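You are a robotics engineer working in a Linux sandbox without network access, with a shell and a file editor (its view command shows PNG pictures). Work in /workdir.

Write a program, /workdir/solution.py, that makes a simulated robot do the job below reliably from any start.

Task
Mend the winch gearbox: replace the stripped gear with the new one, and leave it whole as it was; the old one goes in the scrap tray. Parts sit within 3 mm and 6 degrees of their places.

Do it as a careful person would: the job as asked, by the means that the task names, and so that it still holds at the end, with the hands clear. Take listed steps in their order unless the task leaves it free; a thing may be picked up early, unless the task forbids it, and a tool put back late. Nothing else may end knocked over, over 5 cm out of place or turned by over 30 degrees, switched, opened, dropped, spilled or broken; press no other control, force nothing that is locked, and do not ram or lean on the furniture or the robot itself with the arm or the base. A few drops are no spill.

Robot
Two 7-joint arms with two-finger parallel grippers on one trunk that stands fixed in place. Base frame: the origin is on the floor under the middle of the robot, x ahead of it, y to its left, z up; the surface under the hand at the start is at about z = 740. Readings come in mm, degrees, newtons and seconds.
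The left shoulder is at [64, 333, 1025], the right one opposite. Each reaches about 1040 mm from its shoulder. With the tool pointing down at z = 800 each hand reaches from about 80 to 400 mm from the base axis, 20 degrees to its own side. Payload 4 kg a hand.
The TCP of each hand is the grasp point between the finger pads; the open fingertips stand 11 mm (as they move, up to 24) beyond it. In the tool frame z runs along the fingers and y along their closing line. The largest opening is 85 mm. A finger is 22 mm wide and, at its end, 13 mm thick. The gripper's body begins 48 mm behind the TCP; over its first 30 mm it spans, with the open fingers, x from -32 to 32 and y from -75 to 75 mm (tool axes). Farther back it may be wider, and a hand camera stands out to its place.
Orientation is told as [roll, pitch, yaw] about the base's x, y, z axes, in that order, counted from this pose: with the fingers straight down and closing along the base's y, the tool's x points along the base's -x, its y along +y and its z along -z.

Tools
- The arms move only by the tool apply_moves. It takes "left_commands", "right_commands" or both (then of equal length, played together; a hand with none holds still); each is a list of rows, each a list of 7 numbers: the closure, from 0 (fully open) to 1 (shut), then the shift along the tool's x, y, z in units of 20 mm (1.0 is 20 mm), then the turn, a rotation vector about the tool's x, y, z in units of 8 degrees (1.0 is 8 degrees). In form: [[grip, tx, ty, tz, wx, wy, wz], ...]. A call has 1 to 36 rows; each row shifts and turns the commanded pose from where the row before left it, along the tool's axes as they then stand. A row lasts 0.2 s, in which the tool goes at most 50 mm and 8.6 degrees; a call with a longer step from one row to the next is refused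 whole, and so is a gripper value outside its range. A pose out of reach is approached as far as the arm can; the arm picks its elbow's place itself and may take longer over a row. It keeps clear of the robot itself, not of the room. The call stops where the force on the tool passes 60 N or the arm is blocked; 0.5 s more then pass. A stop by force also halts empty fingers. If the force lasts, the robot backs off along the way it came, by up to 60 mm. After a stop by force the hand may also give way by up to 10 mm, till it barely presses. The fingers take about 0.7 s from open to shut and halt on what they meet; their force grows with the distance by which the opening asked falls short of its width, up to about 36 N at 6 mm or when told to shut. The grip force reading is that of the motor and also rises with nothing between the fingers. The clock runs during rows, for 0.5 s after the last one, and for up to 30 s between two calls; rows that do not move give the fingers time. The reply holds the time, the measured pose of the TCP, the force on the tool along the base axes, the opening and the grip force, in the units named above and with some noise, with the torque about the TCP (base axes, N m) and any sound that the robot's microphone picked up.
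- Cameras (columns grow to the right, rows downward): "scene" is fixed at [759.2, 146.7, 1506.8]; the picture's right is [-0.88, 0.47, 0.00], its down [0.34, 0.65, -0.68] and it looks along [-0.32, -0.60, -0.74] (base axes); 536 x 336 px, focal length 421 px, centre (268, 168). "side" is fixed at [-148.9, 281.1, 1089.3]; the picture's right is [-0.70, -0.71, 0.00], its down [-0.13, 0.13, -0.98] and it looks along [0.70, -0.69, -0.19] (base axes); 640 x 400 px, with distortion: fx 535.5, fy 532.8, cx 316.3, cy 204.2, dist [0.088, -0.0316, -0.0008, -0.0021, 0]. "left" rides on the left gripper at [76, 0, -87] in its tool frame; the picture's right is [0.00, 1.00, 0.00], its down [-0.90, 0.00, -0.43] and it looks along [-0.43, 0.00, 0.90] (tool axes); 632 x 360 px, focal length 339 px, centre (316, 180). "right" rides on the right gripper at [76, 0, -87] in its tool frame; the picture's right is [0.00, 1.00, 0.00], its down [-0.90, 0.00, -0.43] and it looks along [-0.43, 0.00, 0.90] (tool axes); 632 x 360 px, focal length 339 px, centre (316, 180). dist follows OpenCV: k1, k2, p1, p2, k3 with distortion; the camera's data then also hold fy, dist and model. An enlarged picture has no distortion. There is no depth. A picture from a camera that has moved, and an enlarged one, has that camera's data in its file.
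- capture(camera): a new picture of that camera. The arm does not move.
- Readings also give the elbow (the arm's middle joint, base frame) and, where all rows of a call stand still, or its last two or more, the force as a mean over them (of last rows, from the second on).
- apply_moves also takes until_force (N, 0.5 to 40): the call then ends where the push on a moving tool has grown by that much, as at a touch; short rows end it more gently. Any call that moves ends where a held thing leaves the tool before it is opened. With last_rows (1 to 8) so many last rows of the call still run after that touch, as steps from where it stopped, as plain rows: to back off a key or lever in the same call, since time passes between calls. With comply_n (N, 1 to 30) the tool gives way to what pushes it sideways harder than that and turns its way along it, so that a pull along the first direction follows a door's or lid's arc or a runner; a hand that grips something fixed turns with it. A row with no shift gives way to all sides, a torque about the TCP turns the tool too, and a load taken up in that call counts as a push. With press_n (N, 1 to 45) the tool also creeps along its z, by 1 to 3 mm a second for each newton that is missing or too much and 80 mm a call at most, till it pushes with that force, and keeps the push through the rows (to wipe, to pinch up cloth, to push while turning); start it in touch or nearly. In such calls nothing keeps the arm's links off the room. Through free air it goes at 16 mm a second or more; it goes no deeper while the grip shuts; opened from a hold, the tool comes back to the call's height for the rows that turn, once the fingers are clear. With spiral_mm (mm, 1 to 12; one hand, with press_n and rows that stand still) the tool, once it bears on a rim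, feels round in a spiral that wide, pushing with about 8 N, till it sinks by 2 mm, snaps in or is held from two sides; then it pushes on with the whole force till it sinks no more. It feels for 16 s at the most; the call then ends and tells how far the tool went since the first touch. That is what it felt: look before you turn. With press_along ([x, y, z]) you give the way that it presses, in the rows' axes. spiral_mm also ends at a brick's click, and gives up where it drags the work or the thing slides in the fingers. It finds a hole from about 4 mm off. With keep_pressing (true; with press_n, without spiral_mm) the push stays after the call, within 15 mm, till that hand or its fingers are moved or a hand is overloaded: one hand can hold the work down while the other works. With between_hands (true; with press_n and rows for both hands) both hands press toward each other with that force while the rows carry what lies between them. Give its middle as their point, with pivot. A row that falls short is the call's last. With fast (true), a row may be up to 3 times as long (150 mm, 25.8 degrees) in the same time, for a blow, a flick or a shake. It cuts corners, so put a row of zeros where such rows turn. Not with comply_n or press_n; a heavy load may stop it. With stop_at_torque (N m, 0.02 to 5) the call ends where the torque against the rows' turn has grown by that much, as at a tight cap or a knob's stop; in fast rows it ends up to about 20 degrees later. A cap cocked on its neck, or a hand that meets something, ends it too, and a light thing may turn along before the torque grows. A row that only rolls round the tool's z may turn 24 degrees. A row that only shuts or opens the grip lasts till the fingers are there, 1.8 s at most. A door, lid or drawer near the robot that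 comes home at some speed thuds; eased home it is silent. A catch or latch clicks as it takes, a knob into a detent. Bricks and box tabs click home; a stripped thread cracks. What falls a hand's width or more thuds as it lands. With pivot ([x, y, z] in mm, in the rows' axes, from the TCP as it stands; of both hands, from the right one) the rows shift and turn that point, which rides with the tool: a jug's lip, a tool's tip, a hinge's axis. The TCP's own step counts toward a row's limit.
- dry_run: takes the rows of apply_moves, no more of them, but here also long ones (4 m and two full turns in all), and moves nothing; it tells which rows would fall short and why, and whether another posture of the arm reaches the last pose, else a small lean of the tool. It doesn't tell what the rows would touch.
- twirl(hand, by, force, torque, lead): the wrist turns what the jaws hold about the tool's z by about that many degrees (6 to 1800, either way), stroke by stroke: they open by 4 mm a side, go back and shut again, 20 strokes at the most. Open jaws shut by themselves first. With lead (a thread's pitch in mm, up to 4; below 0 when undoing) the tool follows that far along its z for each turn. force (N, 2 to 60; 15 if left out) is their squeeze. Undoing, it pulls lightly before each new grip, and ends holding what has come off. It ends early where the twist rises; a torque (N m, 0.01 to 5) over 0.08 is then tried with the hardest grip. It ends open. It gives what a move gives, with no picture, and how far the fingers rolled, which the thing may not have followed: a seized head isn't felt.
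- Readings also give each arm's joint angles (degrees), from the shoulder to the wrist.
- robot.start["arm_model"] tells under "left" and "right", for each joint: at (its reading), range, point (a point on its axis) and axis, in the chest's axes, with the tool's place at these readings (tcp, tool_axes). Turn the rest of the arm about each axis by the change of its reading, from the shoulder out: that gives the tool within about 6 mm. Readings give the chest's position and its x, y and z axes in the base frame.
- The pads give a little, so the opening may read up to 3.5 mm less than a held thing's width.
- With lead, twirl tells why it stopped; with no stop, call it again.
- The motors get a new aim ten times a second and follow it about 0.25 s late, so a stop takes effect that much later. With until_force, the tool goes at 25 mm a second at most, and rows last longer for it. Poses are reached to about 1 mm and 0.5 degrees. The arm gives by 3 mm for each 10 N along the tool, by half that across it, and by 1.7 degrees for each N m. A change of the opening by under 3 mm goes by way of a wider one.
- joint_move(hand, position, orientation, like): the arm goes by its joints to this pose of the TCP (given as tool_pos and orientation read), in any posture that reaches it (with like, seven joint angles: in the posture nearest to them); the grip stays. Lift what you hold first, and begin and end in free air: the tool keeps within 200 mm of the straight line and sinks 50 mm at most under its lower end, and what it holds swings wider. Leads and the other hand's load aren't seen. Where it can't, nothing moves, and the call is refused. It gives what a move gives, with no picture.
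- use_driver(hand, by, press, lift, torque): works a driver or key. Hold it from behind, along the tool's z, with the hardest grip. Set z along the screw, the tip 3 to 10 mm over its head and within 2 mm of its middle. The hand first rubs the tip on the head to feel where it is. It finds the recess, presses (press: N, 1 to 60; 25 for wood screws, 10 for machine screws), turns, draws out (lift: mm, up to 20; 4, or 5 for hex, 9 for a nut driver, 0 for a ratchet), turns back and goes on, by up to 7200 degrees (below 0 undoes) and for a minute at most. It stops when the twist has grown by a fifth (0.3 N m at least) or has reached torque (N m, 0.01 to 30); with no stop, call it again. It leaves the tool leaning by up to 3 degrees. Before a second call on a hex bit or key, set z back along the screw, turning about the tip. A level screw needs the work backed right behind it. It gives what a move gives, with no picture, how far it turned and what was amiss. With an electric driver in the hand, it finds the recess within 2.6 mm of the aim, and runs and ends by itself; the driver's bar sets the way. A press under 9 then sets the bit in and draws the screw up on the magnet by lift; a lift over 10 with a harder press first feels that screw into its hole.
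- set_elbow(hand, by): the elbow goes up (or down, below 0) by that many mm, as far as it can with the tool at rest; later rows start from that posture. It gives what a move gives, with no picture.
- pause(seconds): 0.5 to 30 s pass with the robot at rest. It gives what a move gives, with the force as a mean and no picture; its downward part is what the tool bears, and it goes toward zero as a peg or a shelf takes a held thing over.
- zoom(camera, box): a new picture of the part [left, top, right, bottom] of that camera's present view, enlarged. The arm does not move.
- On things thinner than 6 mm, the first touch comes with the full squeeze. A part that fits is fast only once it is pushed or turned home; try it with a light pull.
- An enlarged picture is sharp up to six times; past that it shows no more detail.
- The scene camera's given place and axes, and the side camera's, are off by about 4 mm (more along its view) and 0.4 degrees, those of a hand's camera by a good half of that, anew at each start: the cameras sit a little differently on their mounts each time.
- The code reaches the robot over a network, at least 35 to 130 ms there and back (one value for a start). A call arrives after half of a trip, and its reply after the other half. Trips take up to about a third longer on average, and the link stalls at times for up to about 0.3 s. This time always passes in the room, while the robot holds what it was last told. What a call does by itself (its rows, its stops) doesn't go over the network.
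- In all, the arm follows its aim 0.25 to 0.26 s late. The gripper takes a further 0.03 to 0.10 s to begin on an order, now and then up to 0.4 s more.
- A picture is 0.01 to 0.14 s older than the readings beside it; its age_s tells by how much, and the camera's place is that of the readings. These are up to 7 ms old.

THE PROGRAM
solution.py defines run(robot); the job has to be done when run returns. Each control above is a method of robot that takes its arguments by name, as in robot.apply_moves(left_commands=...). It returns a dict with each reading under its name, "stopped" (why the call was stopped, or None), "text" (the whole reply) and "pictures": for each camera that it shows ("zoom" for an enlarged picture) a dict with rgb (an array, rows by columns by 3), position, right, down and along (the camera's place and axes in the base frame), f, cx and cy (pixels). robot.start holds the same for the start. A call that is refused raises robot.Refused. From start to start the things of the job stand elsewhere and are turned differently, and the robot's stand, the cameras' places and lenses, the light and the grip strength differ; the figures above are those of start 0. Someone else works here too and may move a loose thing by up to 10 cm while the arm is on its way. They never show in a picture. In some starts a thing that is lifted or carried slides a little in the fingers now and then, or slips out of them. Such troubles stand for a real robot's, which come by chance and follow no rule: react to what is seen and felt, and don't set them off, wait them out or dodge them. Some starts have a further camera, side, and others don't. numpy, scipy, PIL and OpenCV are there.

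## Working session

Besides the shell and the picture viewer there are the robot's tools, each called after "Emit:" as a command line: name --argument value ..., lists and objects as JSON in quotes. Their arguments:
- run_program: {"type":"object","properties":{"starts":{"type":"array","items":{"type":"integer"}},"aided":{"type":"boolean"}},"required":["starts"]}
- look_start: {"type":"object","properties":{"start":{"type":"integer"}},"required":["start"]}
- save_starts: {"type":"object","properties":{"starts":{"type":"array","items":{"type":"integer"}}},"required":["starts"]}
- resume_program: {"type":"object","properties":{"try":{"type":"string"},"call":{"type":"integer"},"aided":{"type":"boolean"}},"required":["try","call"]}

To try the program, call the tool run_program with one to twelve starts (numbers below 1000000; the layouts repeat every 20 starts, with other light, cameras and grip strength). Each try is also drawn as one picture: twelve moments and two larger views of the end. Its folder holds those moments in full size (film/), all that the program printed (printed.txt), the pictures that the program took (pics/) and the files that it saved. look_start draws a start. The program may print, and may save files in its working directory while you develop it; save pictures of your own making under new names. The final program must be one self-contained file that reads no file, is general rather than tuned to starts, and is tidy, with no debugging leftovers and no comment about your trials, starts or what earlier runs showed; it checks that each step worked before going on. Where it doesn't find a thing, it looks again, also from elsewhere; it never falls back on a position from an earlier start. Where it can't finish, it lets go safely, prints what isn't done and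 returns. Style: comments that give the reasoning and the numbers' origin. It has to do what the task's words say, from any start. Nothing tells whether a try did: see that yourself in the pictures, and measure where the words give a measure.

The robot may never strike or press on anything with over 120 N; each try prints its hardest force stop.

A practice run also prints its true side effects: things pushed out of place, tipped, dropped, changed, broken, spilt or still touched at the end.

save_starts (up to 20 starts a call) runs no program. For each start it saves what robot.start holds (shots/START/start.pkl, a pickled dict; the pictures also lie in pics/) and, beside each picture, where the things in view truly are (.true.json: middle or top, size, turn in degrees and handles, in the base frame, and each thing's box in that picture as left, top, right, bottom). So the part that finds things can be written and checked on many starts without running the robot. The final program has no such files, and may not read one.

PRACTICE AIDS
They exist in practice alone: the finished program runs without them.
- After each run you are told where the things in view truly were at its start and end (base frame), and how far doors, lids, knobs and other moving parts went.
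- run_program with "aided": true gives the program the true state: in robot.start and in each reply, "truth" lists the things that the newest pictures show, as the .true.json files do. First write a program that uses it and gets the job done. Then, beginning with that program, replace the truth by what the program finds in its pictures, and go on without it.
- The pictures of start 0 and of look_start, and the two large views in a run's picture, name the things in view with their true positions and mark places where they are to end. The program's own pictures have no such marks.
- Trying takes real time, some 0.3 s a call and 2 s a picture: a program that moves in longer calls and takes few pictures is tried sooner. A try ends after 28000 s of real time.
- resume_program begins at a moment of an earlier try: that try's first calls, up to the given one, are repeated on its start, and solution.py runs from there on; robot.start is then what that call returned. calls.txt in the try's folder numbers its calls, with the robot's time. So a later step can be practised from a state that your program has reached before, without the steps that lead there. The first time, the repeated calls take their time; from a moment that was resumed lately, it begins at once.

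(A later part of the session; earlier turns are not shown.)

View /tmp/abc.png

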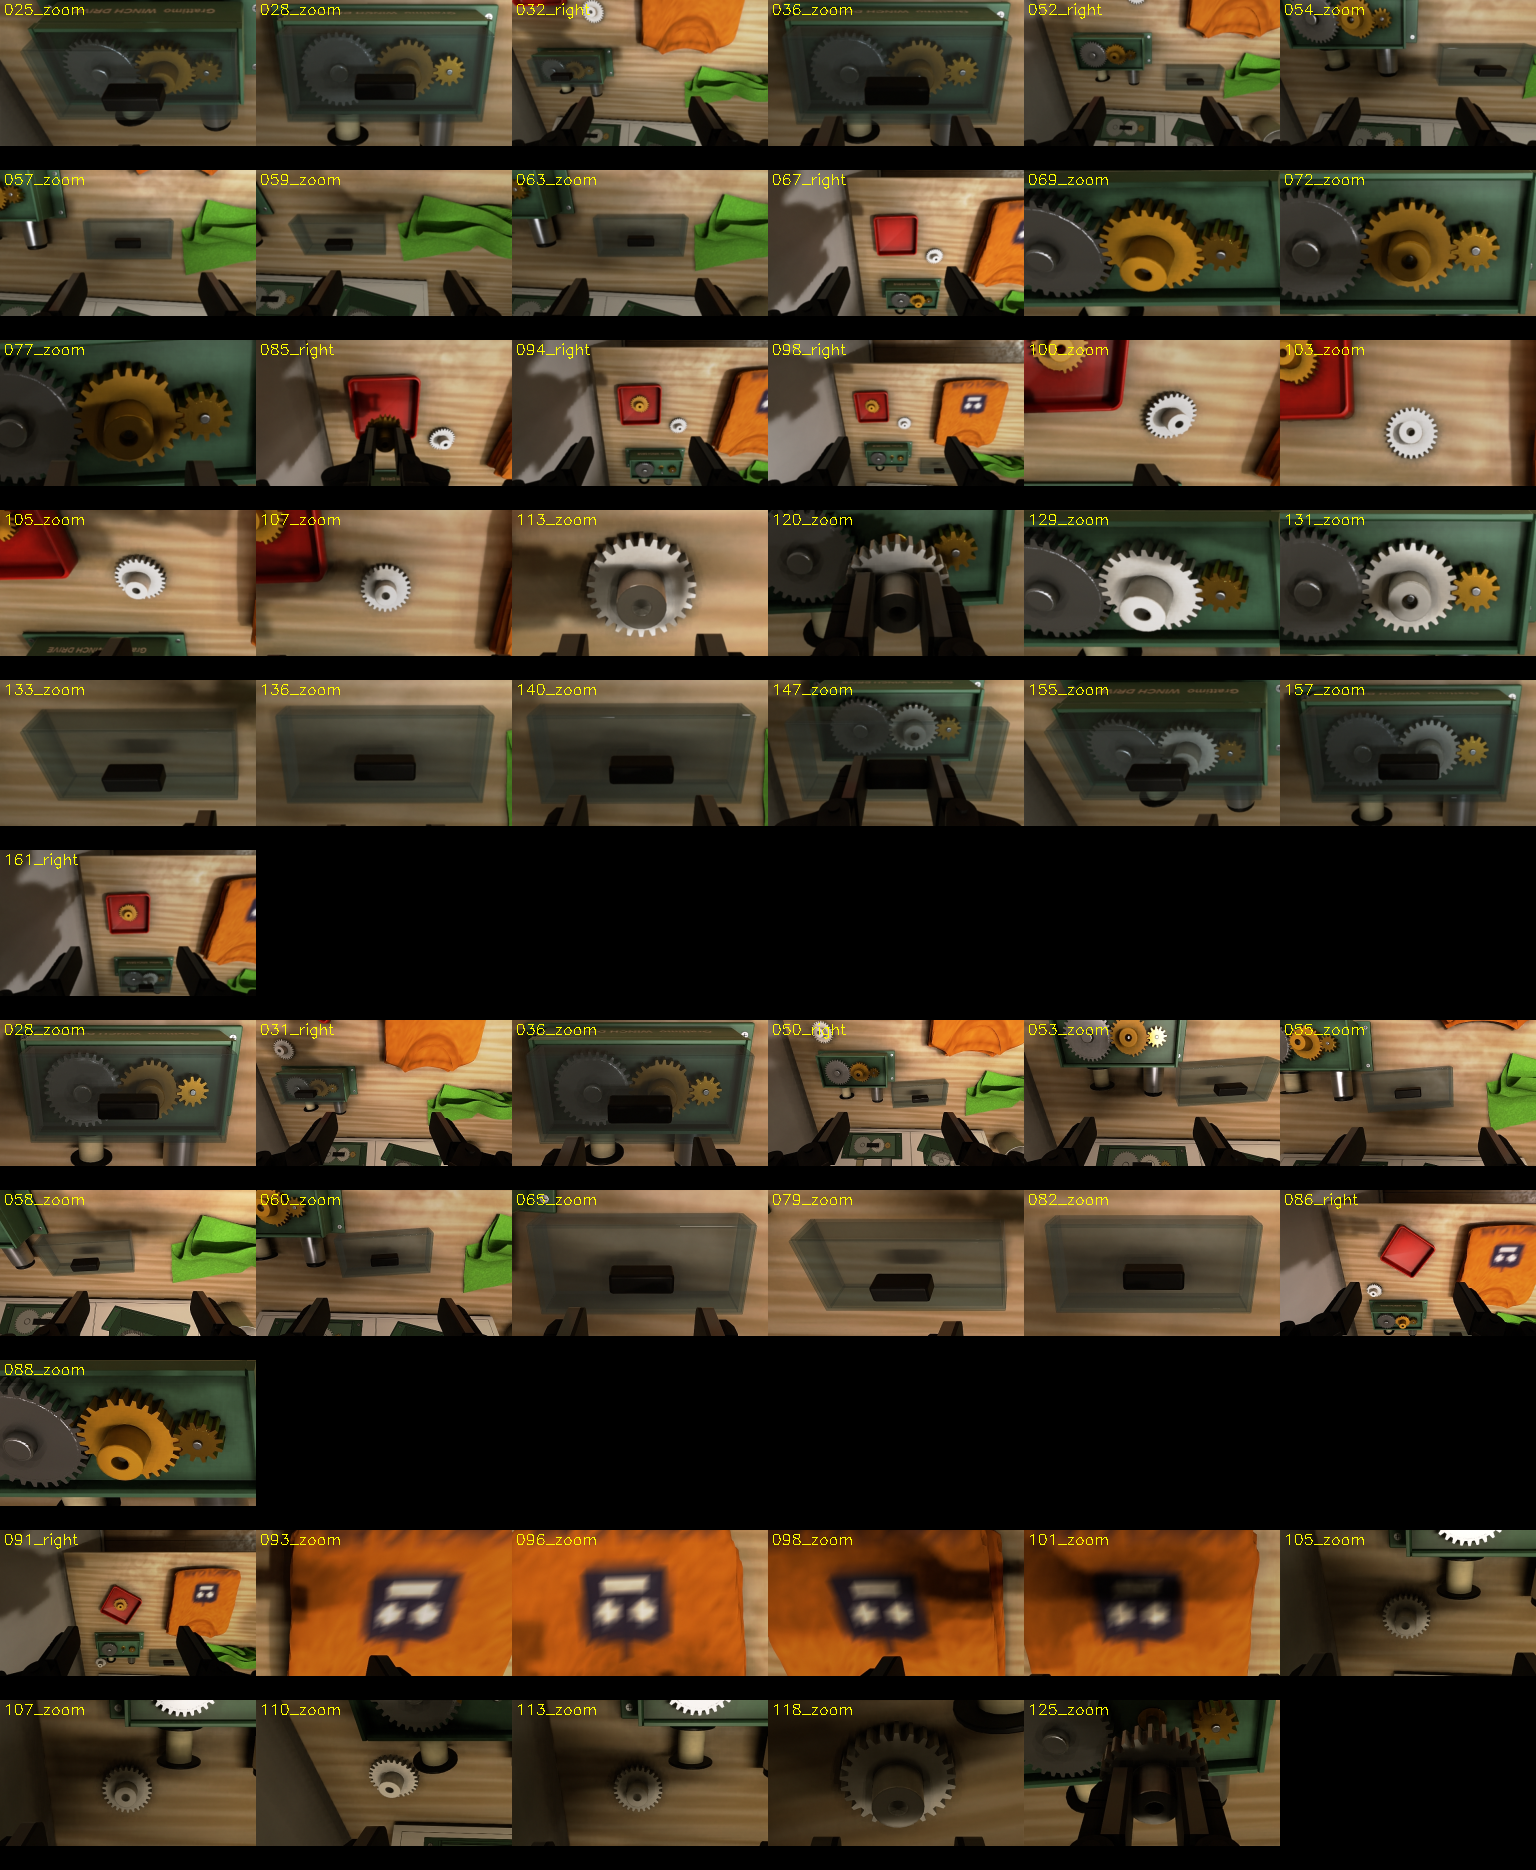

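View /workdir/runs/034_start92471/film.png

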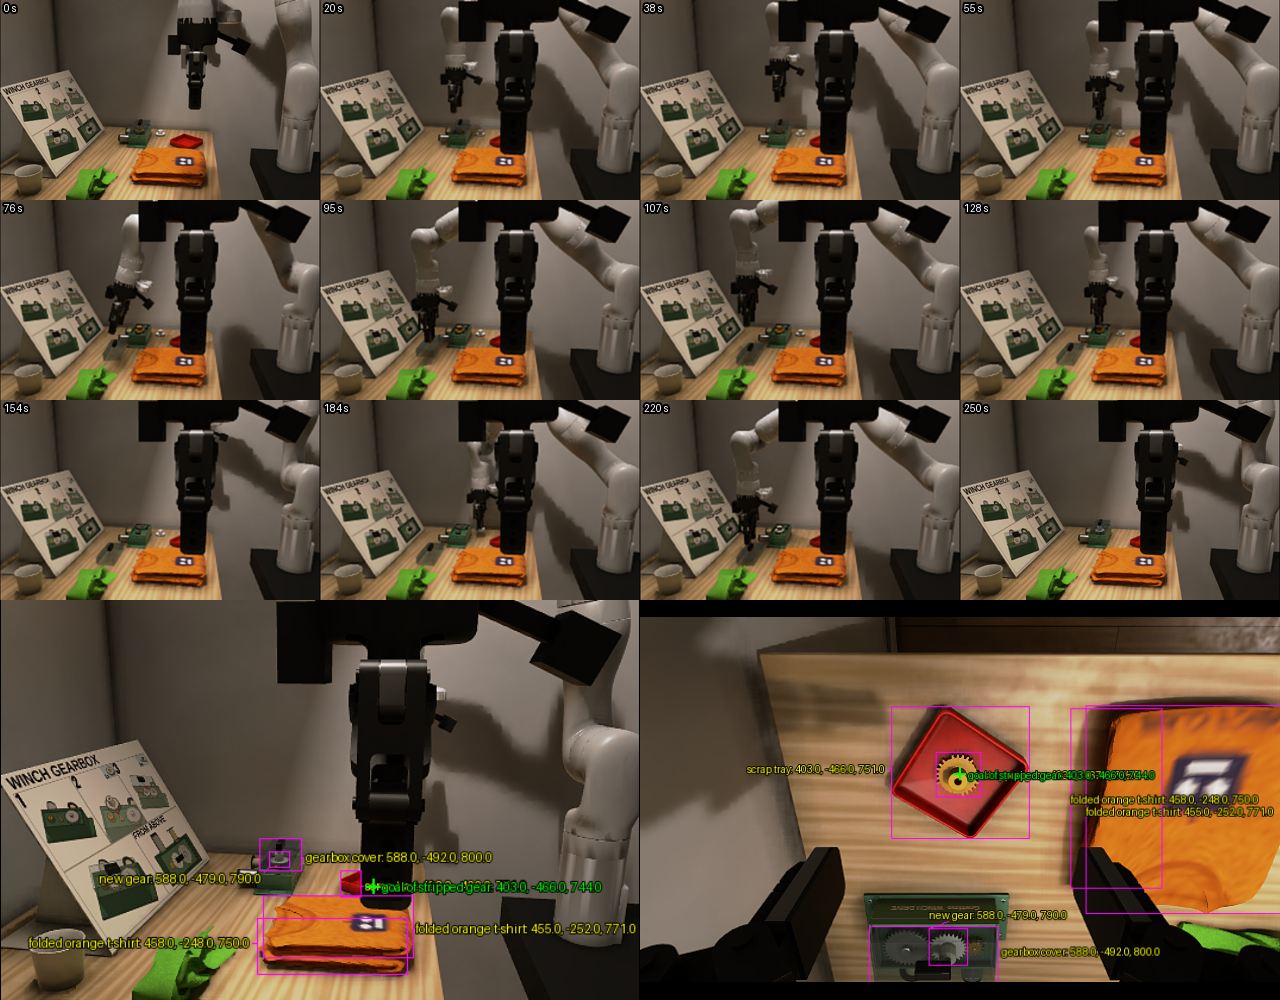

